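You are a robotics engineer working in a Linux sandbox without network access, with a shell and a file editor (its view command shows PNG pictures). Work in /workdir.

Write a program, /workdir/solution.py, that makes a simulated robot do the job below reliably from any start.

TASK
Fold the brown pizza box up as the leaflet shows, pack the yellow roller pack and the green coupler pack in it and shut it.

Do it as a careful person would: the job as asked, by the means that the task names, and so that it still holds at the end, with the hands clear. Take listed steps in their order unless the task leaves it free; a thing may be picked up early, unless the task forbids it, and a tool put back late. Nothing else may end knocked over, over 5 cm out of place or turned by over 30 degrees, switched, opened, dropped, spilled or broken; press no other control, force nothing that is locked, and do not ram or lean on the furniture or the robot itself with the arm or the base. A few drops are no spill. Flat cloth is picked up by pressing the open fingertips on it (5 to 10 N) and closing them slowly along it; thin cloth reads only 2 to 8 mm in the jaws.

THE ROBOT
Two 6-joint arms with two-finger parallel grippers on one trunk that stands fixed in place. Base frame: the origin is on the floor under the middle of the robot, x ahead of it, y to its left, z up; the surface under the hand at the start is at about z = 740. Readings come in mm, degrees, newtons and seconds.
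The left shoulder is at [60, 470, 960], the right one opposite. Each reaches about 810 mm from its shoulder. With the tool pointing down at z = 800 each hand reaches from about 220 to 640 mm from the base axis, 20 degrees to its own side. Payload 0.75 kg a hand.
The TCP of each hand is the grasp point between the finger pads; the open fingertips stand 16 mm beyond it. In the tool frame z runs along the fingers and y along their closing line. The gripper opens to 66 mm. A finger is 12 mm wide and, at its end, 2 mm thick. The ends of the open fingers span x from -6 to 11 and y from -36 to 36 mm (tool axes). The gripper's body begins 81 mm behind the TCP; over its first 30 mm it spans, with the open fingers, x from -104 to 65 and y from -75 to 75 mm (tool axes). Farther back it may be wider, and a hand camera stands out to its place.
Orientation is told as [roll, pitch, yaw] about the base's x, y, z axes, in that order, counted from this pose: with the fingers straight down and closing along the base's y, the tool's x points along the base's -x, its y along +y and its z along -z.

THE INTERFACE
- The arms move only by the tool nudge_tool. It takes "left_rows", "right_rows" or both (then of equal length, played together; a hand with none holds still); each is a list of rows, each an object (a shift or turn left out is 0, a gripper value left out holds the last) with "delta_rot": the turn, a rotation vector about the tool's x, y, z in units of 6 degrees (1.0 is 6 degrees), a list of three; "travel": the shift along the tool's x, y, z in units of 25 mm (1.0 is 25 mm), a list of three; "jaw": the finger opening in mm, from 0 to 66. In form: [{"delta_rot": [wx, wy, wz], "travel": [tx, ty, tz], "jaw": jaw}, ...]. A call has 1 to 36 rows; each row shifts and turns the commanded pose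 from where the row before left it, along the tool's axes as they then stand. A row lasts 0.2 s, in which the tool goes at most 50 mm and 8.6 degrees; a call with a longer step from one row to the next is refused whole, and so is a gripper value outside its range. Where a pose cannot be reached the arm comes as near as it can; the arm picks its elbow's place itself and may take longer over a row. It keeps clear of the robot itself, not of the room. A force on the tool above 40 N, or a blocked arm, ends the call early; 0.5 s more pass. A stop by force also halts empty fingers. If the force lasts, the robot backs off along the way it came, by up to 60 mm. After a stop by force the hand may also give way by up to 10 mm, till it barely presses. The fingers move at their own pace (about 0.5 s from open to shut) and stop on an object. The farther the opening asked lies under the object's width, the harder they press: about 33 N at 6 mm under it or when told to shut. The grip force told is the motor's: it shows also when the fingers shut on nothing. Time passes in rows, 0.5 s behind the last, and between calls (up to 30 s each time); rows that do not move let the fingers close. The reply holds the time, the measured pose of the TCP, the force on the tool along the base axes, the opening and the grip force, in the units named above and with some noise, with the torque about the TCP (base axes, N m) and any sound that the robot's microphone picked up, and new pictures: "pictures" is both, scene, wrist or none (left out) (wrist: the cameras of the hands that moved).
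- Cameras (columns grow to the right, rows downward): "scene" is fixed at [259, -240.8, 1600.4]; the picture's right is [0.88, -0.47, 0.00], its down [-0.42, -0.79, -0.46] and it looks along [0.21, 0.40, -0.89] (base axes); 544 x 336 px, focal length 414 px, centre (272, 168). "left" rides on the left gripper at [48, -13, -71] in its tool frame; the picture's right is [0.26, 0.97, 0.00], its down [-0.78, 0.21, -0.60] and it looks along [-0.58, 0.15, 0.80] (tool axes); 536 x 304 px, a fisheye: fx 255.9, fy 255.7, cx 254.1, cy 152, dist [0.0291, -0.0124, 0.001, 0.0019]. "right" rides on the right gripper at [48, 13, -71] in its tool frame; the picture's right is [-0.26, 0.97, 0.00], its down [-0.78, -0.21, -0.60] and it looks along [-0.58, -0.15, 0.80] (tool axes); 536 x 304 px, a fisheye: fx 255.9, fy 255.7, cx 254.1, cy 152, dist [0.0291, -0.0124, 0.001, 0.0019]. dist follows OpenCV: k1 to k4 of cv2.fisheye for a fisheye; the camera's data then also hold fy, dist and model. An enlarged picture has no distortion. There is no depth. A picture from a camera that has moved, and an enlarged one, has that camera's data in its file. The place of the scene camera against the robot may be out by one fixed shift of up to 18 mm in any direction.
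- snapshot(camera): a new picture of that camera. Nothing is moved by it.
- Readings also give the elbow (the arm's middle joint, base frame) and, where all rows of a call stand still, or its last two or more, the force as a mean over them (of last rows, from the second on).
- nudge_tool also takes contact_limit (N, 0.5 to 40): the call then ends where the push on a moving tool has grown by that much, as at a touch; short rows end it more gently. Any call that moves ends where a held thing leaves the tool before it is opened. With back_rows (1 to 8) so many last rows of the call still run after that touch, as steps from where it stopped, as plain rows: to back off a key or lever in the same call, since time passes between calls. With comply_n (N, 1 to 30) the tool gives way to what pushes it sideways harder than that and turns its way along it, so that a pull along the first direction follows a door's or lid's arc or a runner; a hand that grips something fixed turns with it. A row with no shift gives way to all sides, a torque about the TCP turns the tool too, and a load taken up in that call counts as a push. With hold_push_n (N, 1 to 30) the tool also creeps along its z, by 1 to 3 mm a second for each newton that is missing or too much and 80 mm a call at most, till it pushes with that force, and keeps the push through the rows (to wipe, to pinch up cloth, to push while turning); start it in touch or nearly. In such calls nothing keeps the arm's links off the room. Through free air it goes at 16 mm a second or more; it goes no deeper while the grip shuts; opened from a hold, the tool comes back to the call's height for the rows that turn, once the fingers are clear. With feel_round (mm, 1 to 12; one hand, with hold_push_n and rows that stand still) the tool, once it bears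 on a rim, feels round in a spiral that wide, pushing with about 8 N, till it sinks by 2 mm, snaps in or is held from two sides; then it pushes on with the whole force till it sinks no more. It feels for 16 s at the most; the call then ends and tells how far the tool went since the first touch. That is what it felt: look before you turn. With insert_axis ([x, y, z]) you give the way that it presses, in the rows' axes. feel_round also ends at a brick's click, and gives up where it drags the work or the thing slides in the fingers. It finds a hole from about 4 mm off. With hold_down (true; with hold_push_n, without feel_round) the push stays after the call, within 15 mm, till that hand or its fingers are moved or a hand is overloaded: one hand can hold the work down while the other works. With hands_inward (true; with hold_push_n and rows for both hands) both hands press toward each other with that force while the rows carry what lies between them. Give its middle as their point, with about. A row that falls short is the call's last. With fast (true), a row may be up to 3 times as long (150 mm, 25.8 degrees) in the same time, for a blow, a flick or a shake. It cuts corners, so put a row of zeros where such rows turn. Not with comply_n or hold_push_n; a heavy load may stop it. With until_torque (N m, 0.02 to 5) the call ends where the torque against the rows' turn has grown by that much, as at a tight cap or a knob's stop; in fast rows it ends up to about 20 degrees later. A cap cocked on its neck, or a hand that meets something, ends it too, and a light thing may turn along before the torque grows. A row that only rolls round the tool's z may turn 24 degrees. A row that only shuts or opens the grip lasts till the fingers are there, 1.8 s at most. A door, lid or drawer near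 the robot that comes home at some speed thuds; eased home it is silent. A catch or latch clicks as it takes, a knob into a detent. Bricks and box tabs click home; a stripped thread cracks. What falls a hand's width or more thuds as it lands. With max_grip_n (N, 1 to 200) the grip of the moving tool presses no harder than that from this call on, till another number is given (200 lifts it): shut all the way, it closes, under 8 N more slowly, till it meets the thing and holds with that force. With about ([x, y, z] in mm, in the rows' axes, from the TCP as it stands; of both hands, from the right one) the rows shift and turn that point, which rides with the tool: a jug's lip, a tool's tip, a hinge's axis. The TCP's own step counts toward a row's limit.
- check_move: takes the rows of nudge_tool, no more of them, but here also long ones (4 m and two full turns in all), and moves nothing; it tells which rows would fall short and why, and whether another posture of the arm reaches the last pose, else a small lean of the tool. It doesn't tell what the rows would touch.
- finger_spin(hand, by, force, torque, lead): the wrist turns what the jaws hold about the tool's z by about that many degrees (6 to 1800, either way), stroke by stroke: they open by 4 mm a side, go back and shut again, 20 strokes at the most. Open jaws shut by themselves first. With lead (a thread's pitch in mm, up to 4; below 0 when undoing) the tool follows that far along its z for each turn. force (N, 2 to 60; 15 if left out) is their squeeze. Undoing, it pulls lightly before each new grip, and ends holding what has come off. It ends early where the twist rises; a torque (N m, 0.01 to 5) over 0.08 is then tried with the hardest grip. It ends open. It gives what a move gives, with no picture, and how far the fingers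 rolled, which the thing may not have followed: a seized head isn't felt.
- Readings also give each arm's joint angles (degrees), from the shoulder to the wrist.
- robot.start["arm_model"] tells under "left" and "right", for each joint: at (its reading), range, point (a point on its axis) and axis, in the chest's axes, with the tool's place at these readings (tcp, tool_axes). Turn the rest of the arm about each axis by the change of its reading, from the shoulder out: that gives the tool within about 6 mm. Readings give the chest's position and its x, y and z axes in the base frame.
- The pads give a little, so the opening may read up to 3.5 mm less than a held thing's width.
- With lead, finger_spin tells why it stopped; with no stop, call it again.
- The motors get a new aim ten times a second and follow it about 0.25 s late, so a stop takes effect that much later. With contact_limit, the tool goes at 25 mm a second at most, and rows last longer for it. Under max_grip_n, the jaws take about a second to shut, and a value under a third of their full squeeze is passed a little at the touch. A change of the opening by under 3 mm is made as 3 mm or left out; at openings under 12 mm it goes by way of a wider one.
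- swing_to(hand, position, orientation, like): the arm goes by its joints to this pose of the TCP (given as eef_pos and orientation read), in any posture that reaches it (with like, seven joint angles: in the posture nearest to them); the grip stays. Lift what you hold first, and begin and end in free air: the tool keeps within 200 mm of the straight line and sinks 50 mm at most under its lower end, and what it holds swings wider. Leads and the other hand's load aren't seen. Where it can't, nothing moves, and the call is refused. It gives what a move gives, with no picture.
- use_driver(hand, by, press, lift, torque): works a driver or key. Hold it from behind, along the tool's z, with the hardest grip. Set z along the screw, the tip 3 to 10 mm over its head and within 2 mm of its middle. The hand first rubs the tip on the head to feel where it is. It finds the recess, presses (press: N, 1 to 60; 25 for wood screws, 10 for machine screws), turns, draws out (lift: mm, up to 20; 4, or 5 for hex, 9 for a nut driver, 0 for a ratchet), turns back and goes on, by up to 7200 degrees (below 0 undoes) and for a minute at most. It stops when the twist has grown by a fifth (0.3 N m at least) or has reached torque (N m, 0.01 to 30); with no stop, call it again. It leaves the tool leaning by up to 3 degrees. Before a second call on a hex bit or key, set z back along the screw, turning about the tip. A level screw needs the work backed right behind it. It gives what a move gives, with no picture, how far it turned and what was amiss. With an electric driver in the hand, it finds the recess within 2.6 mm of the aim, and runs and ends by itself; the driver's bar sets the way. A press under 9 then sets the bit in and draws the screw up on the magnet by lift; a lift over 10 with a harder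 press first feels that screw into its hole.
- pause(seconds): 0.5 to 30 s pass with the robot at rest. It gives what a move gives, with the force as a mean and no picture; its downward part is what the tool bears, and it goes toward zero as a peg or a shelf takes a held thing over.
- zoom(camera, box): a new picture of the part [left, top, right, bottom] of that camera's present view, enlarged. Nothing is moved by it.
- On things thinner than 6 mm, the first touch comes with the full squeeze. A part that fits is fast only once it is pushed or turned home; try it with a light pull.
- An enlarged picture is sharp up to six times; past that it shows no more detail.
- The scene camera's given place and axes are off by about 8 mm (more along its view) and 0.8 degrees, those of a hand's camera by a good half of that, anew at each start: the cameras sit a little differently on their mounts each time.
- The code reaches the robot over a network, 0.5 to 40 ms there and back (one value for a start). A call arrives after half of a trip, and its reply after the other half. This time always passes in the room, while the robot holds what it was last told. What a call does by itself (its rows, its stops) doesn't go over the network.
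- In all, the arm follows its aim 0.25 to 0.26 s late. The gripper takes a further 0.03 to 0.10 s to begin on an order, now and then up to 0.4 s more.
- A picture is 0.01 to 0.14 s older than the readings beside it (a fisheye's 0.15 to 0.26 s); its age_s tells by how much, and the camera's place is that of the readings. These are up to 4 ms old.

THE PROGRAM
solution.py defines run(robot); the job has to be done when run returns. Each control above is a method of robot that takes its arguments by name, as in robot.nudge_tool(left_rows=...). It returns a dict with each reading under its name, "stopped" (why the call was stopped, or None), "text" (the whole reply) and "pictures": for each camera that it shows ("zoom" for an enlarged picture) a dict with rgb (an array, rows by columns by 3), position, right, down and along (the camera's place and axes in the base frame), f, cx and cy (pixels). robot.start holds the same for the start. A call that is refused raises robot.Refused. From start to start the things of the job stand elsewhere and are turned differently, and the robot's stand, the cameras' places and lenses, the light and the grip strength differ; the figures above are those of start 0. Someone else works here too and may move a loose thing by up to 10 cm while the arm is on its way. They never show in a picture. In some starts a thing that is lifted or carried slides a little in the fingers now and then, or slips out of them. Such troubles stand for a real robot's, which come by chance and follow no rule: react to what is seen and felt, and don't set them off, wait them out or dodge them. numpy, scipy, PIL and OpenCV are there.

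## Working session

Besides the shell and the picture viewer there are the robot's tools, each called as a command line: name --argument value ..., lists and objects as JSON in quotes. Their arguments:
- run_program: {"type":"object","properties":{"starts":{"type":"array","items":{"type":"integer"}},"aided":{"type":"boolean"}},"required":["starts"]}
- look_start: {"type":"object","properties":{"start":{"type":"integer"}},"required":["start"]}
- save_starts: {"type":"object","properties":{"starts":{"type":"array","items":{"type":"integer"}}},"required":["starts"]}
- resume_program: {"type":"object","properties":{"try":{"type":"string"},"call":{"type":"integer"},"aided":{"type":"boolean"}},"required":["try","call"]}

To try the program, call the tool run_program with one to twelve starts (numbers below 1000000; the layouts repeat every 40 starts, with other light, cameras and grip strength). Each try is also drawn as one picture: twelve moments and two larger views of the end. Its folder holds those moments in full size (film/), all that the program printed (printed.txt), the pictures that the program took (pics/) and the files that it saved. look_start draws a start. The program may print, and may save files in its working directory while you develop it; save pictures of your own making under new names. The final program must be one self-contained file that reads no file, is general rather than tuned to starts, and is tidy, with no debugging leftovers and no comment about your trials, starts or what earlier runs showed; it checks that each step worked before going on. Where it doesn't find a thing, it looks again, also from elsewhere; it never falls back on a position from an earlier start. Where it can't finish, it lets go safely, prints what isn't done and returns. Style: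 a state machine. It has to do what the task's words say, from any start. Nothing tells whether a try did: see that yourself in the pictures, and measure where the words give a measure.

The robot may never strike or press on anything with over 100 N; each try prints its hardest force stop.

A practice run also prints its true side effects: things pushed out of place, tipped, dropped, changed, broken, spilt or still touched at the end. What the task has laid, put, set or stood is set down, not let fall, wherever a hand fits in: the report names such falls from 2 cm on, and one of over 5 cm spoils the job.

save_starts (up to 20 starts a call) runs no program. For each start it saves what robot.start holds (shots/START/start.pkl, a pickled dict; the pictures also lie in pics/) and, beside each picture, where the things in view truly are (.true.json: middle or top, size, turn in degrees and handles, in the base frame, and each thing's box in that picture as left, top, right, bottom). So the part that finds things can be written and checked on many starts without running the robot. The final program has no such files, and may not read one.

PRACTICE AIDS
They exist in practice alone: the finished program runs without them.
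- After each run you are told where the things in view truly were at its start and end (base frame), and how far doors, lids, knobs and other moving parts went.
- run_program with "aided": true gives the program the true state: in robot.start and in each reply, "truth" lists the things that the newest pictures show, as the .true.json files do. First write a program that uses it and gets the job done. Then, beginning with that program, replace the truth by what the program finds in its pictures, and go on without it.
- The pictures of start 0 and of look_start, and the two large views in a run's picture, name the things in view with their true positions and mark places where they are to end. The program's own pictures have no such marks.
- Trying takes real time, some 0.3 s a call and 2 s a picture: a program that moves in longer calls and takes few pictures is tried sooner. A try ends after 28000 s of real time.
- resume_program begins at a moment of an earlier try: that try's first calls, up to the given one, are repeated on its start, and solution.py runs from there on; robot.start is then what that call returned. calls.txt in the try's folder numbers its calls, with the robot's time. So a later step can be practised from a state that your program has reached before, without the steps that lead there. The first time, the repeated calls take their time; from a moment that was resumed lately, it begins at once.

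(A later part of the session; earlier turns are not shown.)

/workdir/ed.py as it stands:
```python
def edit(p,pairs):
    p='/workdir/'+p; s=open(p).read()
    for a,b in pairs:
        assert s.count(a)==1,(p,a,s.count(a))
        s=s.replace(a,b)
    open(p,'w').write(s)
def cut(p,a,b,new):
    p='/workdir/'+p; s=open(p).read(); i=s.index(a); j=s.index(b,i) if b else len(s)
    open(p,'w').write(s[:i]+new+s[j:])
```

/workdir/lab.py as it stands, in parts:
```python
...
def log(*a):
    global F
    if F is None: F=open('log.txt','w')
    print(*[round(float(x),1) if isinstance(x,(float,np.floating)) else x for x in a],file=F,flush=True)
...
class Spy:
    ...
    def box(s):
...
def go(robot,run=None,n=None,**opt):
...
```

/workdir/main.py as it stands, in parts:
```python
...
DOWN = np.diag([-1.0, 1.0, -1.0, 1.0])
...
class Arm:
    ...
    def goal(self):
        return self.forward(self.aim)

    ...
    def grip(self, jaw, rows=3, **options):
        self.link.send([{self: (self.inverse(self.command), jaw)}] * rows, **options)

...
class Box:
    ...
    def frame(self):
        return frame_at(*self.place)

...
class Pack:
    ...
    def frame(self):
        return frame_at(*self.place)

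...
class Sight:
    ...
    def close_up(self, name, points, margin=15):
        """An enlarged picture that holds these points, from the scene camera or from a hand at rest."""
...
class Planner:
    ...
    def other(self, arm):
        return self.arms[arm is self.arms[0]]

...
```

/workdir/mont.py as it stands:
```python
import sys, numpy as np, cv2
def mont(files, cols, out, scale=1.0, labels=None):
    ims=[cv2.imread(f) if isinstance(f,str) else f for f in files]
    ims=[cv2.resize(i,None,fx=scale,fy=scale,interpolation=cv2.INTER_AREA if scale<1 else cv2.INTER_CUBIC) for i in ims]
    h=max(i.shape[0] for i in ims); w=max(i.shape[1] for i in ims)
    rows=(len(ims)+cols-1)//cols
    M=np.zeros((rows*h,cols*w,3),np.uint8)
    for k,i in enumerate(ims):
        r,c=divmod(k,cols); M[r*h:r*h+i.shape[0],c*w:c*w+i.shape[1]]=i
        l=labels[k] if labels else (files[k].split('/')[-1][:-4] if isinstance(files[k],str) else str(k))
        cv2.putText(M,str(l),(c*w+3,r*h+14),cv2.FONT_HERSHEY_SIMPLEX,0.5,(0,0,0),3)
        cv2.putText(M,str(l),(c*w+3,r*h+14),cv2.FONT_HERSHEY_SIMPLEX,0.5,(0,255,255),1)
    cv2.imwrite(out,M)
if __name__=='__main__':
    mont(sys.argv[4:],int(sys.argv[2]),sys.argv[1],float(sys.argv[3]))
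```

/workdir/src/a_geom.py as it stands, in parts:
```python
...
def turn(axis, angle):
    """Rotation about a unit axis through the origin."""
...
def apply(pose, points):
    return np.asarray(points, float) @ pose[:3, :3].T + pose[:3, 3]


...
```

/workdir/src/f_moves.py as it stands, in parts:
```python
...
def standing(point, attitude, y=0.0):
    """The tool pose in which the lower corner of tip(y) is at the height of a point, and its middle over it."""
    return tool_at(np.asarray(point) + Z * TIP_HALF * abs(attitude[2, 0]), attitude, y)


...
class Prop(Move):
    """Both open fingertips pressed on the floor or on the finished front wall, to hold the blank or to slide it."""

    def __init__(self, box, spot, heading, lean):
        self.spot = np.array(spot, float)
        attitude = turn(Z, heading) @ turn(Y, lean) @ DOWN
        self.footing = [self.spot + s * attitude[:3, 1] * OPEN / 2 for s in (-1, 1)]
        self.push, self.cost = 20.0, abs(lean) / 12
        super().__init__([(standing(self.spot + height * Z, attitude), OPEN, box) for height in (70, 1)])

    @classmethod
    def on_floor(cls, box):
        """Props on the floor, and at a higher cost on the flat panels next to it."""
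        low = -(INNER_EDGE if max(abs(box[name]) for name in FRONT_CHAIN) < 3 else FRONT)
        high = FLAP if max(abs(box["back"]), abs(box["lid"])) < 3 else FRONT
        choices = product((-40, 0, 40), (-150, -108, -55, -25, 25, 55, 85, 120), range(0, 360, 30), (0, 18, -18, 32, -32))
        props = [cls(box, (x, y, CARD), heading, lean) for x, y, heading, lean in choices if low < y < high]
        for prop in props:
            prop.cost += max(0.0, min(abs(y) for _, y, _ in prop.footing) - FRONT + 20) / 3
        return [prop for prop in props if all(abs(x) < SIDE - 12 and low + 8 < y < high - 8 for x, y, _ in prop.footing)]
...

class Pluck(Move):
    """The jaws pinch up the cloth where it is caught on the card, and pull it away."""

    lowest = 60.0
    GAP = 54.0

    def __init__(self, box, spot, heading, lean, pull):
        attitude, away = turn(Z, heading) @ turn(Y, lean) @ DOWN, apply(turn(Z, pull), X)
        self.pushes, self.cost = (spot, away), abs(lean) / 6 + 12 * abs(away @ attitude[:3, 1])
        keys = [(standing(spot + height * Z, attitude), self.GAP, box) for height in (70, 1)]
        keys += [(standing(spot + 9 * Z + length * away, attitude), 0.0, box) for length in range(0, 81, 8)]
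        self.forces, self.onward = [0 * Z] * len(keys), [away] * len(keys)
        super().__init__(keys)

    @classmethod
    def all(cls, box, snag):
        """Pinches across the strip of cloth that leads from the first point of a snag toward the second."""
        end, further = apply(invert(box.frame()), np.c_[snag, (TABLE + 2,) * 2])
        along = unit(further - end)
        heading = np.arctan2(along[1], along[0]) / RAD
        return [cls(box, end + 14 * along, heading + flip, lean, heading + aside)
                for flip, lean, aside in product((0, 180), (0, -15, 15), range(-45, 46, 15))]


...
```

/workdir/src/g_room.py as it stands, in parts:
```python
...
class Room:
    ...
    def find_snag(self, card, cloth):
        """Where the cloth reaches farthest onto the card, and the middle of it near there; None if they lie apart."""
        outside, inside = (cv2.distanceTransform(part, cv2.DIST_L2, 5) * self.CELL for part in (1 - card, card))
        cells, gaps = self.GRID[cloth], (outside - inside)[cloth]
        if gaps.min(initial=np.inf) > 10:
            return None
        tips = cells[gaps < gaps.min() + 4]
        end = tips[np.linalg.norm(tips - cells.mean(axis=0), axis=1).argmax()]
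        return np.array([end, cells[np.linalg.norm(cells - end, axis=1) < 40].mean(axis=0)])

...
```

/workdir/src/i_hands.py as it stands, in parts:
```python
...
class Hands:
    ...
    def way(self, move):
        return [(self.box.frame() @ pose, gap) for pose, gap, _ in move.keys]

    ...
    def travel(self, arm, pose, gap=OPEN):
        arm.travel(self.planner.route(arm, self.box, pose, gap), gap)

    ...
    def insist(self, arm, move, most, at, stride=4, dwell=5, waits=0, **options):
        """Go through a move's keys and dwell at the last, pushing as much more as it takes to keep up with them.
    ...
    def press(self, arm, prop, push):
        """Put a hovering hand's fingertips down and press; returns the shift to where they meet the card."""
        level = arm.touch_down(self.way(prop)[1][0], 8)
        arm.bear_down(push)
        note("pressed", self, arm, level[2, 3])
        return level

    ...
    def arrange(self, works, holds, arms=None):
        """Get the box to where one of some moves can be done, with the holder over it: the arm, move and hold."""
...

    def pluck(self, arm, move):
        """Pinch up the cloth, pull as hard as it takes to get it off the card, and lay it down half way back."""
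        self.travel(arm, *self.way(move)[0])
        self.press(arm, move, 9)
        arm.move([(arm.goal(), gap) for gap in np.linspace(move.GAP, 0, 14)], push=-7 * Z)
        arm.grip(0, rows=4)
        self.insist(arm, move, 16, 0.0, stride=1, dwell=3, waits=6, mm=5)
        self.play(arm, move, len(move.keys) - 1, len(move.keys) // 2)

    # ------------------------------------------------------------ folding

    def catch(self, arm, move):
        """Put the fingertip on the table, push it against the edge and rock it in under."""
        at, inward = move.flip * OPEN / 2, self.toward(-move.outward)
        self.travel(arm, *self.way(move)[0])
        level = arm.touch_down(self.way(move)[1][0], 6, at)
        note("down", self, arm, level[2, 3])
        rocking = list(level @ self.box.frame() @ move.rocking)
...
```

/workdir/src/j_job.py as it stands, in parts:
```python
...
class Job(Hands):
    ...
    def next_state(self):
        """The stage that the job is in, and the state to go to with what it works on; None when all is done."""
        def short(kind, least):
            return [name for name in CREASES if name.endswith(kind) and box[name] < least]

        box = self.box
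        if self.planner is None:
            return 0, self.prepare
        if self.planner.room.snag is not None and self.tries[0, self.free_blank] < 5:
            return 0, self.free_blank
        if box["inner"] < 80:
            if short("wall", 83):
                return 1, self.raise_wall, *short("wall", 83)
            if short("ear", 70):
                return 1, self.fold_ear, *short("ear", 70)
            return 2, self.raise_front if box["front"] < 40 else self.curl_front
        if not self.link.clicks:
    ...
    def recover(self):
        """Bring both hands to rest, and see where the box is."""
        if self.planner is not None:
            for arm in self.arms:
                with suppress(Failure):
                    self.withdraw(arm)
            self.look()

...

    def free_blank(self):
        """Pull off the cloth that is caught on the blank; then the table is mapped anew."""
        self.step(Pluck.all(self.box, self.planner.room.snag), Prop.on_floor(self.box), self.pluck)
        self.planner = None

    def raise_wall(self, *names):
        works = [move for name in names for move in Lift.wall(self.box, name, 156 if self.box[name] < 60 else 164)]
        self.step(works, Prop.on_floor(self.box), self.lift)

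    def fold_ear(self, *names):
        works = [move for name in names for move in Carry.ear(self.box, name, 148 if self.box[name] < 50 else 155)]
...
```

run_program --starts '[16,29,10,23]'

```text
start 16: the program ran to its end; ended at 585 s after 418 calls; force stops 3, the hardest at 43 N; side effects: none; picture: runs/089_start16/film.png
truly, at the start (base frame, mm): brown pizza box middle [275.0, 159.0, 742.0], turned -33.0 degrees; yellow roller pack middle [414.0, -170.0, 757.0], turned 92.0 degrees; brown pizza box inside top [276.0, 160.0, 743.0], turned -33.0 degrees; green coupler pack middle [304.0, -175.0, 757.0], turned 92.0 degrees; brown pizza box back wall middle [334.0, 249.0, 742.0], turned to 0.1 degrees (shut 90.0, open 0.0); brown pizza box right back ear middle [432.0, 184.0, 742.0], turned to 0.0 degrees (shut 90.0, open 0.0); brown pizza box right side middle [374.0, 94.0, 742.0], turned to -0.0 degrees (shut 90.0, open 0.0); brown pizza box lid middle [391.0, 335.0, 743.0], turned to 0.8 degrees (shut 90.0, open 0.0); brown pizza box right lid wing middle [482.0, 279.0, 743.0], turned to -0.0 degrees (shut 90.0, open 0.0); brown pizza box left back ear middle [235.0, 313.0, 741.0], turned to 0.0 degrees (shut 90.0, open 0.0); small plywood board middle [359.0, -172.0, 744.0], turned 92.0 degrees; brown pizza box left side middle [176.0, 224.0, 742.0], turned to -0.0 degrees (shut 90.0, open 0.0); brown pizza box front wall middle [215.0, 68.0, 742.0], turned to -0.0 degrees (shut 90.0, open 0.0); brown pizza box right front ear middle [314.0, 4.0, 742.0], turned to 0.0 degrees (shut 90.0, open 0.0); brown pizza box left lid wing middle [303.0, 397.0, 743.0], turned to -0.0 degrees (shut 90.0, open 0.0); brown pizza box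 wall top middle [199.0, 43.0, 742.0], turned to 0.0 degrees (shut 90.0, open 0.0)
truly, at the end (base frame, mm): brown pizza box middle [288.0, 169.0, 742.0], turned -40.0 degrees; yellow roller pack middle [414.0, -170.0, 757.0], turned 92.0 degrees; brown pizza box inside top [289.0, 170.0, 743.0], turned -40.0 degrees; green coupler pack middle [304.0, -175.0, 757.0], turned 92.0 degrees; cross coupler middle [445.0, -335.0, 753.0], turned -45.0 degrees; small plywood board middle [359.0, -172.0, 744.0], turned 92.0 degrees; teal gear motor middle [445.0, -436.0, 758.0], turned -90.0 degrees; nylon spacer middle [540.0, -330.0, 758.0], turned -90.0 degrees; nylon spacer middle [540.0, -360.0, 758.0], turned -90.0 degrees; pin rack middle [540.0, -375.0, 747.0], turned -90.0 degrees; brown pizza box left lid wing middle [342.0, 400.0, 753.0], turned to -0.0 degrees (shut 90.0, open 0.0); roller post middle [615.0, -308.0, 760.0], turned -90.0 degrees; roller post middle [615.0, -356.0, 760.0], turned -90.0 degrees; brown pizza box right front ear middle [309.0, 11.0, 742.0], turned to 0.9 degrees (shut 90.0, open 0.0); brown pizza box lid flap middle [485.0, 403.0, 744.0], turned to -1.0 degrees (shut 90.0, open 0.0); brown pizza box left back ear middle [267.0, 327.0, 742.0], turned to 0.2 degrees (shut 90.0, open 0.0)
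truly, parts that move: brown pizza box back wall turns from 90 (shut) to 0 (open) degrees: 0.1 at the start, 0 to 38.3 on the way, 20.2 at the end; brown pizza box right back ear turns from 90 (shut) to 0 (open) degrees: 0 at the start, 0 to 1.2 on the way, 1.2 at the end; brown pizza box right side turns from 90 (shut) to 0 (open) degrees: -0 at the start, -0 to 1.1 on the way, 1 at the end; brown pizza box lid turns from 90 (shut) to 0 (open) degrees: 0.8 at the start, -49.4 to 0.8 on the way, -25.2 at the end; brown pizza box right lid wing turns from 90 (shut) to 0 (open) degrees: -0 at the start, -3.5 to 0.8 on the way, 0.8 at the end; brown pizza box left back ear turns from 90 (shut) to 0 (open) degrees: 0 at the start, 0 to 0.5 on the way, 0.2 at the end; brown pizza box left side turns from 90 (shut) to 0 (open) degrees: -0 at the start, -0 to 0.9 on the way, 0.6 at the end; brown pizza box front wall turns from 90 (shut) to 0 (open) degrees: -0 at the start, -0 to 0.5 on the way, 0.4 at the end
While finding the blank: stopped in row 6 (right hand): the force on the tool passed its limit at 40 N (the readings are from after the stop); the commanded pose is now the measured one
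While finding the blank: stopped in row 6 (right hand): the force on the tool passed its limit at 43 N (the readings are from after the stop); the commanded pose is now the measured one
While finding the blank: stopped in row 6 (right hand): the force on the tool passed its limit at 40 N (the readings are from after the stop); the commanded pose is now the measured one

start 29: the program ran to its end; ended at 533 s after 349 calls; force stops 1, the hardest at 40 N; side effects: pk cloth was pushed out of place; picture: runs/089_start29/film.png
truly, at the start (base frame, mm): brown pizza box middle [358.0, 205.0, 742.0], turned -13.0 degrees; yellow roller pack middle [314.0, -142.0, 757.0], turned -113.0 degrees; brown pizza box inside top [358.0, 207.0, 743.0], turned -13.0 degrees; green coupler pack middle [415.0, -185.0, 757.0], turned -113.0 degrees; small plywood board middle [364.0, -164.0, 744.0], turned -113.0 degrees; brown pizza box right back ear middle [497.0, 283.0, 742.0], turned to -0.0 degrees (shut 90.0, open 0.0); brown pizza box back wall middle [382.0, 310.0, 742.0], turned to 0.1 degrees (shut 90.0, open 0.0); brown pizza box right lid wing middle [510.0, 390.0, 742.0], turned to 0.0 degrees (shut 90.0, open 0.0); brown pizza box lid middle [405.0, 411.0, 742.0], turned to 0.0 degrees (shut 90.0, open 0.0); brown pizza box inner wall middle [320.0, 42.0, 742.0], turned to 0.0 degrees (shut 90.0, open 0.0); brown pizza box right side middle [473.0, 179.0, 742.0], turned to -0.0 degrees (shut 90.0, open 0.0); brown pizza box wall top middle [327.0, 70.0, 742.0], turned to 0.0 degrees (shut 90.0, open 0.0); brown pizza box front wall middle [333.0, 99.0, 742.0], turned to -0.0 degrees (shut 90.0, open 0.0); purple cloth middle [602.0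, 462.0, 756.0], its own corners [[618.0, 584.0, 741.0], [665.0, 459.0, 741.0], [532.0, 389.0, 740.0], [514.0, 417.0, 740.0]], 26% lying open; brown pizza box right front ear middle [449.0, 74.0, 742.0], turned to -0.0 degrees (shut 90.0, open 0.0); brown pizza box left back ear middle [266.0, 336.0, 742.0], turned to -0.0 degrees (shut 90.0, open 0.0)
truly, at the end (base frame, mm): brown pizza box middle [346.0, 191.0, 742.0], turned -13.0 degrees; yellow roller pack middle [314.0, -142.0, 757.0], turned -113.0 degrees; brown pizza box inside top [347.0, 193.0, 743.0], turned -13.0 degrees; green coupler pack middle [415.0, -185.0, 757.0], turned -113.0 degrees; cross coupler middle [495.0, -335.0, 753.0], turned -45.0 degrees; teal gear motor middle [495.0, -436.0, 758.0], turned -90.0 degrees; small plywood board middle [364.0, -164.0, 744.0], turned -113.0 degrees; brown pizza box lid flap middle [416.0, 493.0, 741.0], turned to 0.0 degrees (shut 90.0, open 0.0); nylon spacer middle [590.0, -330.0, 758.0], turned -90.0 degrees; brown pizza box left lid wing middle [290.0, 424.0, 742.0], turned to 0.0 degrees (shut 90.0, open 0.0); nylon spacer middle [590.0, -360.0, 758.0], turned -90.0 degrees; brass thumb nut middle [590.0, -390.0, 754.0], turned -90.0 degrees; pin rack middle [590.0, -375.0, 747.0], turned -90.0 degrees; brass thumb nut middle [590.0, -420.0, 754.0], turned -90.0 degrees; brown pizza box lid middle [394.0, 397.0, 741.0], turned to 0.0 degrees (shut 90.0, open 0.0); roller post middle [665.0, -308.0, 760.0], turned -90.0 degrees
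truly, parts that move: brown pizza box right back ear turns from 90 (shut) to 0 (open) degrees: -0 at the start, -0 to -0 on the way, 0 at the end; brown pizza box back wall turns from 90 (shut) to 0 (open) degrees: 0.1 at the start, -0 to 2.6 on the way, -0 at the end; brown pizza box right lid wing turns from 90 (shut) to 0 (open) degrees: 0 at the start, -2.1 to 1 on the way, 0.9 at the end; brown pizza box lid turns from 90 (shut) to 0 (open) degrees: 0 at the start, -0.4 to 2.3 on the way, 0 at the end; brown pizza box inner wall turns from 90 (shut) to 0 (open) degrees: 0 at the start, 0 to 0 on the way, -0 at the end; brown pizza box right side turns from 90 (shut) to 0 (open) degrees: -0 at the start, -0 to -0 on the way, 0 at the end; brown pizza box wall top turns from 90 (shut) to 0 (open) degrees: 0 at the start, 0 to 0 on the way, -0 at the end; brown pizza box front wall turns from 90 (shut) to 0 (open) degrees: -0 at the start, -0 to 0.1 on the way, 0.1 at the end
While finding the blank: stopped in row 9 (right hand): the force on the tool passed its limit at 40 N (the readings are from after the stop); the commanded pose is now the measured one

start 10: the program ran to its end; ended at 474 s after 317 calls; force stops 0; side effects: pk cloth was pushed out of place; picture: runs/089_start10/film.png
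truly, at the start (base frame, mm): brown pizza box middle [393.0, 93.0, 742.0], turned -14.0 degrees; yellow roller pack middle [382.0, -277.0, 757.0], turned -85.0 degrees; brown pizza box inside top [393.0, 95.0, 743.0], turned -14.0 degrees; green coupler pack middle [491.0, -267.0, 757.0], turned -85.0 degrees; small plywood board middle [436.0, -272.0, 744.0], turned -85.0 degrees; brown pizza box left side middle [278.0, 121.0, 742.0], turned to 0.0 degrees (shut 90.0, open 0.0); brown pizza box front wall middle [367.0, -12.0, 742.0], turned to -0.0 degrees (shut 90.0, open 0.0); brown pizza box left front ear middle [252.0, 17.0, 742.0], turned to 0.0 degrees (shut 90.0, open 0.0); brown pizza box back wall middle [419.0, 198.0, 742.0], turned to 0.1 degrees (shut 90.0, open 0.0); brown pizza box wall top middle [359.0, -41.0, 742.0], turned to 0.0 degrees (shut 90.0, open 0.0); brown pizza box left back ear middle [304.0, 226.0, 742.0], turned to -0.0 degrees (shut 90.0, open 0.0); brown pizza box inner wall middle [352.0, -70.0, 742.0], turned to 0.0 degrees (shut 90.0, open 0.0); brown pizza box right side middle [507.0, 64.0, 742.0], turned to -0.0 degrees (shut 90.0, open 0.0); brown pizza box right front ear middle [481.0, -40.0, 742.0], turned to -0.0 degrees (shut 90.0, open 0.0); cross coupler middle [545.0, -435.0, 753.0], turned -45.0 degrees; brown pizza box right back ear middle [533.0, 169.0, 742.0], turned to -0.0 degrees (shut 90.0, open 0.0)
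truly, at the end (base frame, mm): brown pizza box middle [392.0, 92.0, 742.0], turned -14.0 degrees; yellow roller pack middle [382.0, -277.0, 757.0], turned -85.0 degrees; brown pizza box inside top [392.0, 94.0, 743.0], turned -14.0 degrees; green coupler pack middle [491.0, -267.0, 757.0], turned -85.0 degrees; small plywood board middle [436.0, -272.0, 744.0], turned -85.0 degrees; brown pizza box left lid wing middle [339.0, 326.0, 742.0], turned to 0.0 degrees (shut 90.0, open 0.0); brown pizza box left back ear middle [303.0, 225.0, 742.0], turned to 0.0 degrees (shut 90.0, open 0.0); brown pizza box lid middle [442.0, 297.0, 742.0], turned to 0.0 degrees (shut 90.0, open 0.0); brown pizza box inner wall middle [352.0, -71.0, 742.0], turned to 0.0 degrees (shut 90.0, open 0.0); brown pizza box back wall middle [418.0, 197.0, 741.0], turned to -0.0 degrees (shut 90.0, open 0.0); brown pizza box wall top middle [359.0, -42.0, 742.0], turned to 0.0 degrees (shut 90.0, open 0.0); cross coupler middle [545.0, -435.0, 753.0], turned -45.0 degrees; brown pizza box lid flap middle [466.0, 393.0, 742.0], turned to -0.0 degrees (shut 90.0, open 0.0); brown pizza box left side middle [277.0, 120.0, 742.0], turned to 0.0 degrees (shut 90.0, open 0.0); brown pizza box front wall middle [366.0, -13.0, 741.0], turned to -0.0 degrees (shut 90.0, open 0.0); brown pizza box right front ear middle [481.0, -41.0, 742.0], turned to 0.0 degrees (shut 90.0, open 0.0)
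truly, parts that move: brown pizza box left side turns from 90 (shut) to 0 (open) degrees: 0 at the start, 0 to 0 on the way, 0 at the end; brown pizza box front wall turns from 90 (shut) to 0 (open) degrees: -0 at the start, -0 to -0 on the way, -0 at the end; brown pizza box left front ear turns from 90 (shut) to 0 (open) degrees: 0 at the start, 0 to 0 on the way, 0 at the end; brown pizza box back wall turns from 90 (shut) to 0 (open) degrees: 0.1 at the start, 0 to 0.3 on the way, -0 at the end; brown pizza box wall top turns from 90 (shut) to 0 (open) degrees: 0 at the start, 0 to 0 on the way, 0 at the end; brown pizza box left back ear turns from 90 (shut) to 0 (open) degrees: -0 at the start, -0 to -0 on the way, 0 at the end; brown pizza box inner wall turns from 90 (shut) to 0 (open) degrees: 0 at the start, 0 to 0 on the way, 0 at the end; brown pizza box right side turns from 90 (shut) to 0 (open) degrees: -0 at the start, -0 to -0 on the way, 0 at the end

start 23: the program ran to its end; ended at 705 s after 436 calls; force stops 0; side effects: pk cloth was pushed out of place; picture: runs/089_start23/film.png
truly, at the start (base frame, mm): brown pizza box middle [394.0, 51.0, 742.0], turned -2.0 degrees; yellow roller pack middle [329.0, -218.0, 757.0], turned -88.0 degrees; brown pizza box inside top [394.0, 52.0, 743.0], turned -2.0 degrees; green coupler pack middle [439.0, -215.0, 757.0], turned -88.0 degrees; brown pizza box left side middle [276.0, 54.0, 742.0], turned to 0.0 degrees (shut 90.0, open 0.0); brown pizza box front wall middle [391.0, -58.0, 742.0], turned to -0.0 degrees (shut 90.0, open 0.0); brown pizza box back wall middle [397.0, 159.0, 742.0], turned to 0.1 degrees (shut 90.0, open 0.0); brown pizza box left front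 ear middle [273.0, -53.0, 742.0], turned to 0.0 degrees (shut 90.0, open 0.0); brown pizza box left back ear middle [279.0, 162.0, 742.0], turned to -0.0 degrees (shut 90.0, open 0.0); small plywood board middle [384.0, -216.0, 744.0], turned -88.0 degrees; brown pizza box wall top middle [390.0, -88.0, 742.0], turned to 0.0 degrees (shut 90.0, open 0.0); cross coupler middle [495.0, -435.0, 753.0], turned -45.0 degrees; brown pizza box right side middle [512.0, 47.0, 742.0], turned to -0.0 degrees (shut 90.0, open 0.0); brown pizza box inner wall middle [389.0, -117.0, 742.0], turned to 0.0 degrees (shut 90.0, open 0.0); brown pizza box right front ear middle [509.0, -60.0, 742.0], turned to -0.0 degrees (shut 90.0, open 0.0); brown pizza box right back ear middle [515.0, 155.0, 742.0], turned to -0.0 degrees (shut 90.0, open 0.0)
truly, at the end (base frame, mm): brown pizza box middle [391.0, 43.0, 742.0], turned -3.0 degrees; yellow roller pack middle [329.0, -218.0, 757.0], turned -88.0 degrees; brown pizza box inside top [391.0, 44.0, 743.0], turned -3.0 degrees; green coupler pack middle [439.0, -215.0, 757.0], turned -88.0 degrees; small plywood board middle [384.0, -216.0, 744.0], turned -88.0 degrees; brown pizza box inner wall middle [382.0, -125.0, 742.0], turned to 0.0 degrees (shut 90.0, open 0.0); brown pizza box wall top middle [384.0, -95.0, 742.0], turned to 0.0 degrees (shut 90.0, open 0.0); cross coupler middle [495.0, -435.0, 753.0], turned -45.0 degrees; brown pizza box front wall middle [386.0, -66.0, 742.0], turned to 0.0 degrees (shut 90.0, open 0.0); brown pizza box left front ear middle [268.0, -59.0, 742.0], turned to 0.1 degrees (shut 90.0, open 0.0); brown pizza box right front ear middle [503.0, -71.0, 742.0], turned to 0.0 degrees (shut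 90.0, open 0.0); nylon spacer middle [590.0, -430.0, 758.0], turned -90.0 degrees; nylon spacer middle [590.0, -460.0, 758.0], turned -90.0 degrees; teal gear motor middle [495.0, -536.0, 758.0], turned -90.0 degrees; brown pizza box lid flap middle [407.0, 352.0, 742.0], turned to 0.0 degrees (shut 90.0, open 0.0); pin rack middle [590.0, -475.0, 747.0], turned -90.0 degrees
truly, parts that move: brown pizza box left side turns from 90 (shut) to 0 (open) degrees: 0 at the start, 0 to 0.1 on the way, 0.1 at the end; brown pizza box front wall turns from 90 (shut) to 0 (open) degrees: -0 at the start, -0 to -0 on the way, 0 at the end; brown pizza box back wall turns from 90 (shut) to 0 (open) degrees: 0.1 at the start, 0 to 0.7 on the way, 0 at the end; brown pizza box left front ear turns from 90 (shut) to 0 (open) degrees: 0 at the start, 0 to 0.1 on the way, 0.1 at the end; brown pizza box left back ear turns from 90 (shut) to 0 (open) degrees: -0 at the start, -0 to -0 on the way, 0 at the end; brown pizza box wall top turns from 90 (shut) to 0 (open) degrees: 0 at the start, 0 to 0 on the way, 0 at the end; brown pizza box right side turns from 90 (shut) to 0 (open) degrees: -0 at the start, -0 to -0 on the way, 0 at the end; brown pizza box inner wall turns from 90 (shut) to 0 (open) degrees: 0 at the start, 0 to 0 on the way, 0 at the end
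```

```bash
cd /workdir && for s in 16 29 10 23; do echo "--- $s"; awk '/insist|wait/{printf "%s ",$NF; next} /^==|TROUBLE|Error|END/{print}' runs/089_start$s/log.txt | cut -c1-200; done; python3 mont.py view/m.png 6 0.4 $(for s in 16 29 10 23; do ls runs/089_start$s/c*.png; done)
```

```text
--- 16
== 0 prepare t 0 0
== 75 free_blank t 103 120
86.6 86.6 86.6 86.5 86.7 86.7 86.5 86.3 86.8 88.7 89.0 89.1 89.1 89.1 89.1 == 121 prepare t 186 447
== 196 free_blank t 282 555
TROUBLE stopped in row 6 (right hand): the force on the tool passed its limit at 40 N (the readings are from after the stop); the commanded pose is now the measured one
== 226 free_blank t 330 606
TROUBLE stopped in row 6 (right hand): the force on the tool passed its limit at 43 N (the readings are from after the stop); the commanded pose is now the measured one
== 259 free_blank t 372 675
TROUBLE stopped in row 6 (right hand): the force on the tool passed its limit at 40 N (the readings are from after the stop); the commanded pose is now the measured one
== 292 free_blank t 415 749
83.7 83.7 83.7 83.5 83.9 84.3 85.1 85.7 86.9 87.1 86.6 86.4 86.2 86.3 86.4 86.4 86.4 86.4 86.4 == 342 prepare t 482 956
== 417 raise_wall FW NW t 573 1043
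END 418  t 573 1044
--- 29
== 0 prepare t 0 0
== 75 free_blank t 118 134
77.2 77.2 77.3 77.2 77.3 77.3 77.4 77.4 77.5 77.7 77.8 77.8 77.8 77.8 == 121 prepare t 192 361
== 196 free_blank t 294 468
TROUBLE stopped in row 9 (right hand): the force on the tool passed its limit at 40 N (the readings are from after the stop); the commanded pose is now the measured one
== 228 free_blank t 347 560
73.0 73.0 73.0 73.0 73.0 73.0 73.0 73.0 73.0 73.0 73.0 73.0 73.0 73.0 == 273 prepare t 419 720
== 348 raise_wall FW NW t 522 809
END 349  t 522 810
--- 10
== 0 prepare t 0 0
== 75 free_blank t 109 124
75.9 75.9 75.9 75.9 75.7 75.7 75.7 75.7 75.7 75.8 75.8 75.8 75.8 75.8 == 120 prepare t 179 322
== 195 free_blank t 286 430
-0.5 -0.5 -0.5 -0.5 -0.5 -0.5 -0.5 -0.5 -0.6 -0.6 -0.6 -0.6 -0.6 -0.6 == 241 prepare t 357 604
== 316 raise_wall FW NW t 463 697
END 317  t 463 698
--- 23
== 0 prepare t 0 0
== 75 free_blank t 120 132
55.3 55.3 55.3 55.3 55.3 55.3 55.3 55.3 55.3 55.3 55.3 55.3 55.3 55.3 == 121 prepare t 208 426
== 196 free_blank t 319 539
-44.3 -44.3 -44.3 -44.2 -44.3 -44.4 -44.6 -44.4 -43.9 -43.7 -43.4 -43.4 -43.3 -43.3 -43.3 == 241 prepare t 398 697
== 316 free_blank t 507 787
152.8 152.8 152.8 152.8 152.8 152.8 152.8 152.8 152.8 152.8 152.8 152.8 152.8 152.8 == 360 prepare t 587 972
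== 435 raise_wall FW NW t 694 1062
END 436  t 694 1063
```

View /workdir/view/m.png

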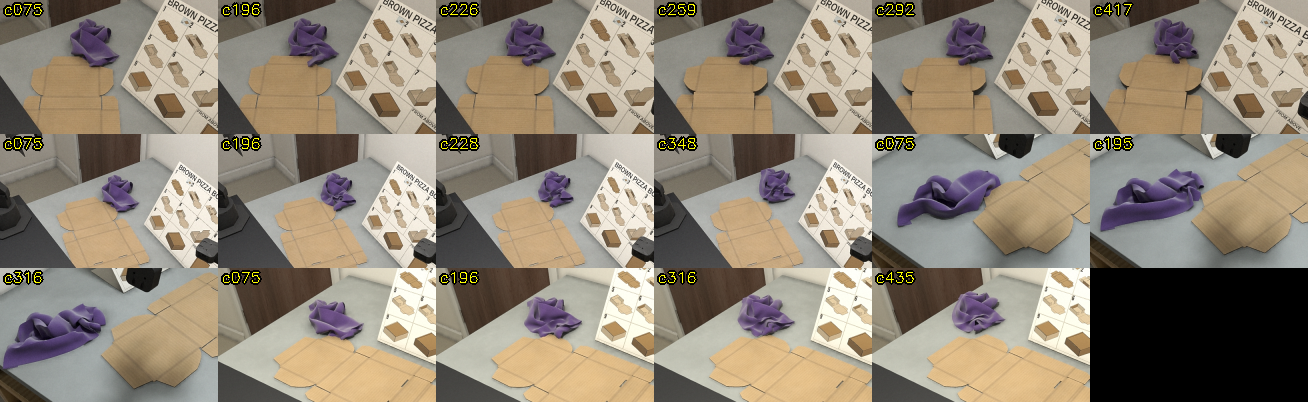

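```bash
cd /workdir && for s in 16 29 10 23; do echo "--- $s"; awk '/insist|wait/{n=split($0,a," F "); split(a[2],b," "); gsub(/.* e /,"",a[1]); gsub(/ g .*/,"",a[1]); gsub(/ +/," ",a[1]); printf "%s:%s ",a[1],b[3]; next} /^plan|TROUBLE|Error/{print "\n" substr($0,1,150)}' runs/089_start$s/log.txt | grep -v '^$' | cut -c1-330; done
```

```text
--- 16
plan 10.8 [273.4 154.1 -33.5] left Pluck  tip[ 70 300   3] z[  0   0 -10] y[-9  5  0] crowd 0.0 hold  tip[  0 -25   7] z[-5  3 -8] y[-5 -9  0]
[-2 2 0]:0.0 [-1 -1 0]:-0.5 [ 0 -4 0]:-0.3 [-1 2 0]:0.8 [ 1 0 -1]:0.4 [ 1 -2 -1]:0.3 [ 0 -5 -1]:0.9 [ 2 -9 -1]:2.1 [ 5 -14 -2]:4.3 [-3 21 1]:7.7 [-1 9 2]:2.3 [0 1 0]:-0.2 [0 1 0]:-0.4 [-1 0 0]:-0.7 [-1 0 0]:-0.5 
plan 13.0 [274.4 152.7 -34.9] left Pluck  tip[ 76 301   3] z[  0   0 -10] y[-6  8  0] crowd 0.0 hold  tip[ 40 -25   6] z[ -2   3 -10] y[-9 -5  0]
TROUBLE stopped in row 6 (right hand): the force on the tool passed its limit at 40 N (the readings are from after the stop); the commanded pose is no
plan 15.7 [276.6 152.7 -35.2] left Pluck  tip[ 73 300   5] z[ -2  -2 -10] y[-6  8  0] crowd 0.0 hold  tip[ 40 -25   6] z[  0   3 -10] y[-10   0   0]
TROUBLE stopped in row 6 (right hand): the force on the tool passed its limit at 43 N (the readings are from after the stop); the commanded pose is no
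plan 20.6 [271.1 152.8 -34.3] left Pluck  tip[ 82 302   5] z[  2   2 -10] y[-6  8  0] crowd 0.0 hold  tip[ 40 -25   6] z[ -2   3 -10] y[-9 -5  0]
TROUBLE stopped in row 6 (right hand): the force on the tool passed its limit at 40 N (the readings are from after the stop); the commanded pose is no
plan 12.9 [264.6 146.8 -32.8] left Pluck  tip[ 92 308   3] z[  0   0 -10] y[-6  8  0] crowd 0.0 hold  tip[ 40 -25   6] z[ -2   3 -10] y[-9 -5  0]
[-2 1 -3]:0.0 [-2 -2 -3]:-0.1 [-1 -4 -3]:0.5 [ 0 -9 -4]:1.5 [ 1 -13 -5]:3.8 [ 1 -10 -7]:7.1 [ 5 -16 -3]:9.8 [ 7 -14 -3]:13.6 [ 3 8 -3]:16.0 [6 0 0]:13.6 [ 6 -5 -1]:13.3 [ 9 -12 -1]:14.1 [ 11 -19 -1]:16.0 [ 12 -18 -1]:16.0 [ 4 12 0]:16.0 [6 3 2]:12.5 [6 3 1]:11.3 [6 2 0]:10.2 [6 2 0]:9.2 
--- 29
plan 13.7 [358.7 206.4 -12.7] left Pluck  tip[137 234   3] z[  0   0 -10] y[-2 10  0] crowd 0.0 hold  tip[-40 -55   7] z[ 0  5 -8] y[-10   0   0]
[-1 6 -1]:0.0 [-2 -1 0]:-1.2 [-3 -3 -1]:-0.9 [0 1 0]:0.3 [-1 0 -1]:0.1 [-1 -1 -1]:0.3 [-1 -4 -2]:0.5 [ 0 -3 -1]:1.5 [ 2 -7 -1]:2.1 [ 3 10 2]:3.3 [1 3 1]:0.8 [1 3 1]:0.1 [2 1 1]:-0.6 [2 1 1]:-1.1 
plan 14.1 [359.7 205.3 -12.7] left Pluck  tip[137 252   3] z[  0   0 -10] y[-3 10  0] crowd 0.0 hold  tip[-40 -55   7] z[ 0  5 -8] y[-10   0   0]
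TROUBLE stopped in row 9 (right hand): the force on the tool passed its limit at 40 N (the readings are from after the stop); the commanded pose is no
plan 14.3 [349.2 192.5 -12.8] left Pluck  tip[144 267   3] z[  0   0 -10] y[-3 10  0] crowd 0.0 hold  tip[-40 -55   7] z[ 0  5 -8] y[-10   0   0]
[1 0 0]:0.0 [ 2 -1 1]:-0.1 [2 0 0]:0.1 [ 1 0 -1]:-0.2 [1 0 0]:-0.2 [ 1 0 -1]:-0.3 [-1 0 -1]:-0.3 [0 1 0]:-0.2 [ 0 -1 1]:-0.5 [ 0 -1 0]:-0.2 [2 0 1]:-0.0 [2 0 1]:-0.2 [2 0 1]:-0.4 [3 0 0]:-0.7 
--- 10
plan 14.2 [395.5  97.7 -13.2] left Pluck  tip[145 252   5] z[  3   1 -10] y[-3 10  0] crowd 0.0 hold  tip[-40 -55   6] z[  0   3 -10] y[-10   0   0]
[ 1 -4 1]:0.0 [0 0 1]:0.8 [1 0 0]:0.8 [ 2 -2 -1]:0.7 [ 3 -1 0]:0.8 [ 2 -2 0]:0.7 [ 1 -1 0]:0.9 [1 0 0]:1.0 [1 0 0]:0.8 [ 2 -2 0]:0.7 [ 1 -1 2]:0.8 [ 1 -1 2]:0.8 [ 1 -1 2]:0.7 [ 2 -1 2]:0.7 
plan 11.3 [394.5  95.7 -12.9] left Pluck  tip[145 278   5] z[  2   1 -10] y[-5  9  0] crowd 0.0 hold  tip[-40 -55   6] z[  3   2 -10] y[-5  9  0]
[-1 0 1]:0.0 [-1 2 2]:0.2 [1 2 0]:0.0 [-1 0 1]:-0.4 [-1 0 2]:-0.4 [-1 -1 1]:-0.2 [-1 1 1]:0.1 [-1 2 1]:0.0 [0 0 2]:-0.1 [1 0 2]:-0.3 [1 0 2]:-0.4 [1 0 2]:-0.5 [2 1 2]:-0.7 [1 1 2]:-1.0 
--- 23
plan 11.4 [391.4  53.4  -1.2] left Pluck  tip[142 261   3] z[  0   0 -10] y[-1 10  0] crowd 0.0 hold  tip[-40  25   6] z[  2   3 -10] y[-9  5  0]
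[-2 3 -1]:0.0 [-1 1 0]:-0.3 [-1 0 0]:-0.3 [-1 1 -1]:-0.2 [-1 1 -1]:-0.1 [-1 0 0]:-0.2 [-1 1 -1]:-0.2 [-1 1 0]:-0.1 [-1 1 0]:-0.2 [0 1 0]:-0.1 [-1 1 1]:-0.1 [0 1 1]:-0.1 [0 1 1]:-0.2 [0 1 1]:-0.2 
plan 3.7 [390.9  50.1  -1.1] left Pluck  tip[145 242   3] z[  0   0 -10] y[-7  7  0] crowd 0.0 hold  tip[-40 -55   4] z[  0   0 -10] y[ 0 10  0]
[0 3 1]:0.0 [-2 -4 3]:-0.7 [-3 -6 3]:0.3 [-2 -5 1]:1.8 [-4 -9 1]:3.0 [-2 -7 1]:5.2 [ 9 22 5]:6.7 [4 8 4]:1.4 [ 0 -2 3]:-0.6 [1 1 4]:-0.3 [ 1 -1 3]:-0.5 [0 0 3]:-0.3 [ 1 -1 4]:-0.3 [ 1 -1 4]:-0.2 [ 1 -1 4]:-0.2 
plan 2.1 [392.5  47.8  -2.3] left Pluck  tip[135 279   3] z[  0   0 -10] y[-8  6  0] crowd 0.0 hold  tip[-40  25   6] z[  3   2 -10] y[ 5 -9  0]
[-1 -1 -1]:0.0 [1 1 1]:0.3 [0 0 0]:0.0 [1 0 0]:0.0 [ 0 1 -1]:-0.1 [1 0 0]:-0.2 [0 0 0]:-0.2 [ 0 -1 0]:-0.4 [0 0 1]:-0.3 [0 0 0]:-0.4 [0 0 1]:-0.3 [ 0 -1 1]:-0.2 [ 1 -1 1]:-0.1 [ 1 -1 1]:-0.1 
```

```bash
cd /workdir && sed -n '/== 226/,/== 259/p' runs/089_start16/log.txt | cut -c1-190; sed -n '/== 196/,/== 228/p' runs/089_start29/log.txt | cut -c1-190; sed -n 236,250p runs/089_start16/calls.txt | tr '\n' ';'
```

```text
== 226 free_blank t 330 606
plan 15.7 [276.6 152.7 -35.2] left Pluck  tip[ 73 300   5] z[ -2  -2 -10] y[-6  8  0] crowd 0.0 hold  tip[ 40 -25   6] z[  0   3 -10] y[-10   0   0]
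  230 look [275.6 152.4 -35.3] fit 184 
     235 pressed r e [1 2 0] g 66.0 F 34 1.0 F [10.2 21.8 24.2] K [10.1 24.8 15. ] sag [ -4.9 -12.3  11.4]
  237 look [275.5 151.2 -35.3] fit 215 
     243 pressed l e [ 1 -1  0] g 53.4 F 14 2.0 held [ 0.6 -0.7 -0.2] 0.0 F [ 0.1 -1.8 14.1] K [-1.7 -0.8  4.4] sag [-7.5  1.7 11.4]
  ! 244 nudge_tool stopped in row 6 (right hand): the force on the tool passed its limit at 43 N (the readings are from after the stop); the commanded pose is now the measured one
  256 look [270.3 152.2 -34.3] fit 261 
TROUBLE stopped in row 6 (right hand): the force on the tool passed its limit at 43 N (the readings are from after the stop); the commanded pose is now the measured one
  259 look [271.1 152.8 -34.3] fit 263 
== 259 free_blank t 372 675
== 196 free_blank t 294 468
plan 14.1 [359.7 205.3 -12.7] left Pluck  tip[137 252   3] z[  0   0 -10] y[-3 10  0] crowd 0.0 hold  tip[-40 -55   7] z[ 0  5 -8] y[-10   0   0]
  200 look [359.6 205.2 -12.7] fit 351 
     204 pressed r e [ 1 -2  1] g 66.0 F 26 -0.6 F [ 1.1  3.5 25.5] K [ 2.2  5.  20.5] sag [ -5.5 -11.9  11.8]
  206 look [358.6 203.  -12.4] fit 366 
     212 pressed l e [-1 -1  0] g 53.9 F 11 -1.9 held [-0.1 -0.9  0.1] 0.2 F [-1.2  0.7 11.2] K [ 9.7 -1.   2.3] sag [-6.1  0.5 11.4]
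  ! 213 nudge_tool stopped in row 9 (right hand): the force on the tool passed its limit at 40 N (the readings are from after the stop); the commanded pose is now the measured one
  225 look [349.4 192.4 -12.8] fit 632 
TROUBLE stopped in row 9 (right hand): the force on the tool passed its limit at 40 N (the readings are from after the stop); the commanded pose is now the measured one
  228 look [349.2 192.5 -12.8] fit 641 
== 228 free_blank t 347 560
236 341.8 s zoom;237 341.8 s zoom;238 347.4 s nudge_tool;239 348.5 s nudge_tool;240 349.3 s nudge_tool;241 350.0 s nudge_tool;242 351.7 s nudge_tool;243 352.7 s nudge_tool;244 354.5 s nudge_tool;245 355.2 s nudge_tool;246 356.5 s nudge_tool;247 358.5 s nudge_tool;248 363.8 s nudge_tool;249 364.6 s swing_to;250 365.3 s nudge_tool;
```

```bash
cd /workdir && python3 - <<'EOF'
from ed import *
cut('src/f_moves.py','''class Pluck(Move):''','''    @classmethod
    def all(cls, box, snag):''','''class Pluck(Move):
    """The jaws pinch up the cloth where it is caught on the card, and pull it up and over the rest of it."""

    lowest = 60.0
    GAP = 44.0

    def __init__(self, box, spot, heading, lean, pull):
        attitude, away = turn(Z, heading) @ turn(Y, lean) @ DOWN, apply(turn(Z, pull), X)
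        self.pushes, self.cost = (spot, away), abs(lean) / 6 + 12 * abs(away @ attitude[:3, 1])
        keys = [(standing(spot + height * Z, attitude), self.GAP, box) for height in (70, 1)]
        for length in range(0, 81, 8):
            keys.append((standing(spot + length * away + min(42, 18 + length) * Z, attitude), 0.0, box))
        self.laying = standing(spot + 28 * away + 14 * Z, attitude)
        self.forces, self.onward = [0 * Z] * len(keys), [away] * len(keys)
        super().__init__(keys)

''')
edit('src/f_moves.py',[('end + 14 * along','end + 12 * along')])
edit('src/g_room.py',[('gaps.min(initial=np.inf) > 10','gaps.min(initial=np.inf) > 7.5')])
cut('src/i_hands.py','    def pluck(','    # ------------------------------------------------------------ folding','''    def pluck(self, arm, move, hold):
        """Pinch up the cloth, hold the blank, pull as hard as it takes to part them, and lay the cloth down again."""
        self.travel(arm, *self.way(move)[0])
        self.press(arm, move, 8)
        arm.move([(arm.goal(), gap) for gap in np.linspace(move.GAP, 0, 14)], push=-6 * Z)
        arm.grip(0, rows=4)
        arm.move(self.way(move)[2])
        self.press(self.planner.other(arm), hold, 17)
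        self.insist(arm, move, 14, 0.0, stride=1, dwell=3, waits=6, mm=5)
        arm.move([self.way(move)[-7], self.box.frame() @ move.laying])

''')
cut('src/j_job.py','    def free_blank(','    def raise_wall(','''    def free_blank(self):
        """Pull off the cloth that is caught on the blank; then the table is mapped anew."""
        arm, move, hold = self.arrange(Pluck.all(self.box, self.planner.room.snag), Prop.on_floor(self.box))
        try:
            self.pluck(arm, move, hold)
        finally:
            self.recover()
            self.planner = None

''')
edit('src/j_job.py',[("self.tries[0, self.free_blank] < 5","self.tries[0, self.free_blank] < 4")])
EOF
python3 build.py; cat > solution.py <<'EOF'
import sys; sys.path.insert(0,'/workdir')
from lab import *
def stop(job,name):
    if job.planner:
        cv2.imwrite(f'c{job.link.robot.n:03d}.png',job.sight.close_up('scene',apply(job.box.frame(),[[120,280,0]]),90).rgb[...,::-1].astype(np.uint8))
        job.sight.close_up('scene',apply(job.box.frame(),[[200,340,0]]),60); t=job.link.robot.T.get('purple cloth',{}); log('CLOTH',t.get('centre'),t.get('seen'),[t[k] for k in t if 'corner' in k])
    return name=='raise_wall'
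def run(robot): go(robot,verbose=True,override=False,stop=stop)
EOF
cat > pl.sh <<'EOF'
for d in runs/$1*; do echo "--- $d"; awk '/insist|wait/{n=split($0,a," F "); split(a[2],b," "); printf "%.0f ",b[3]; next} /TROUBLE|Error|CLOTH/{print "\n" substr($0,1,150)}' $d/log.txt | grep -v '^$' | cut -c1-200; done
EOF
```

```text
(no output)
```

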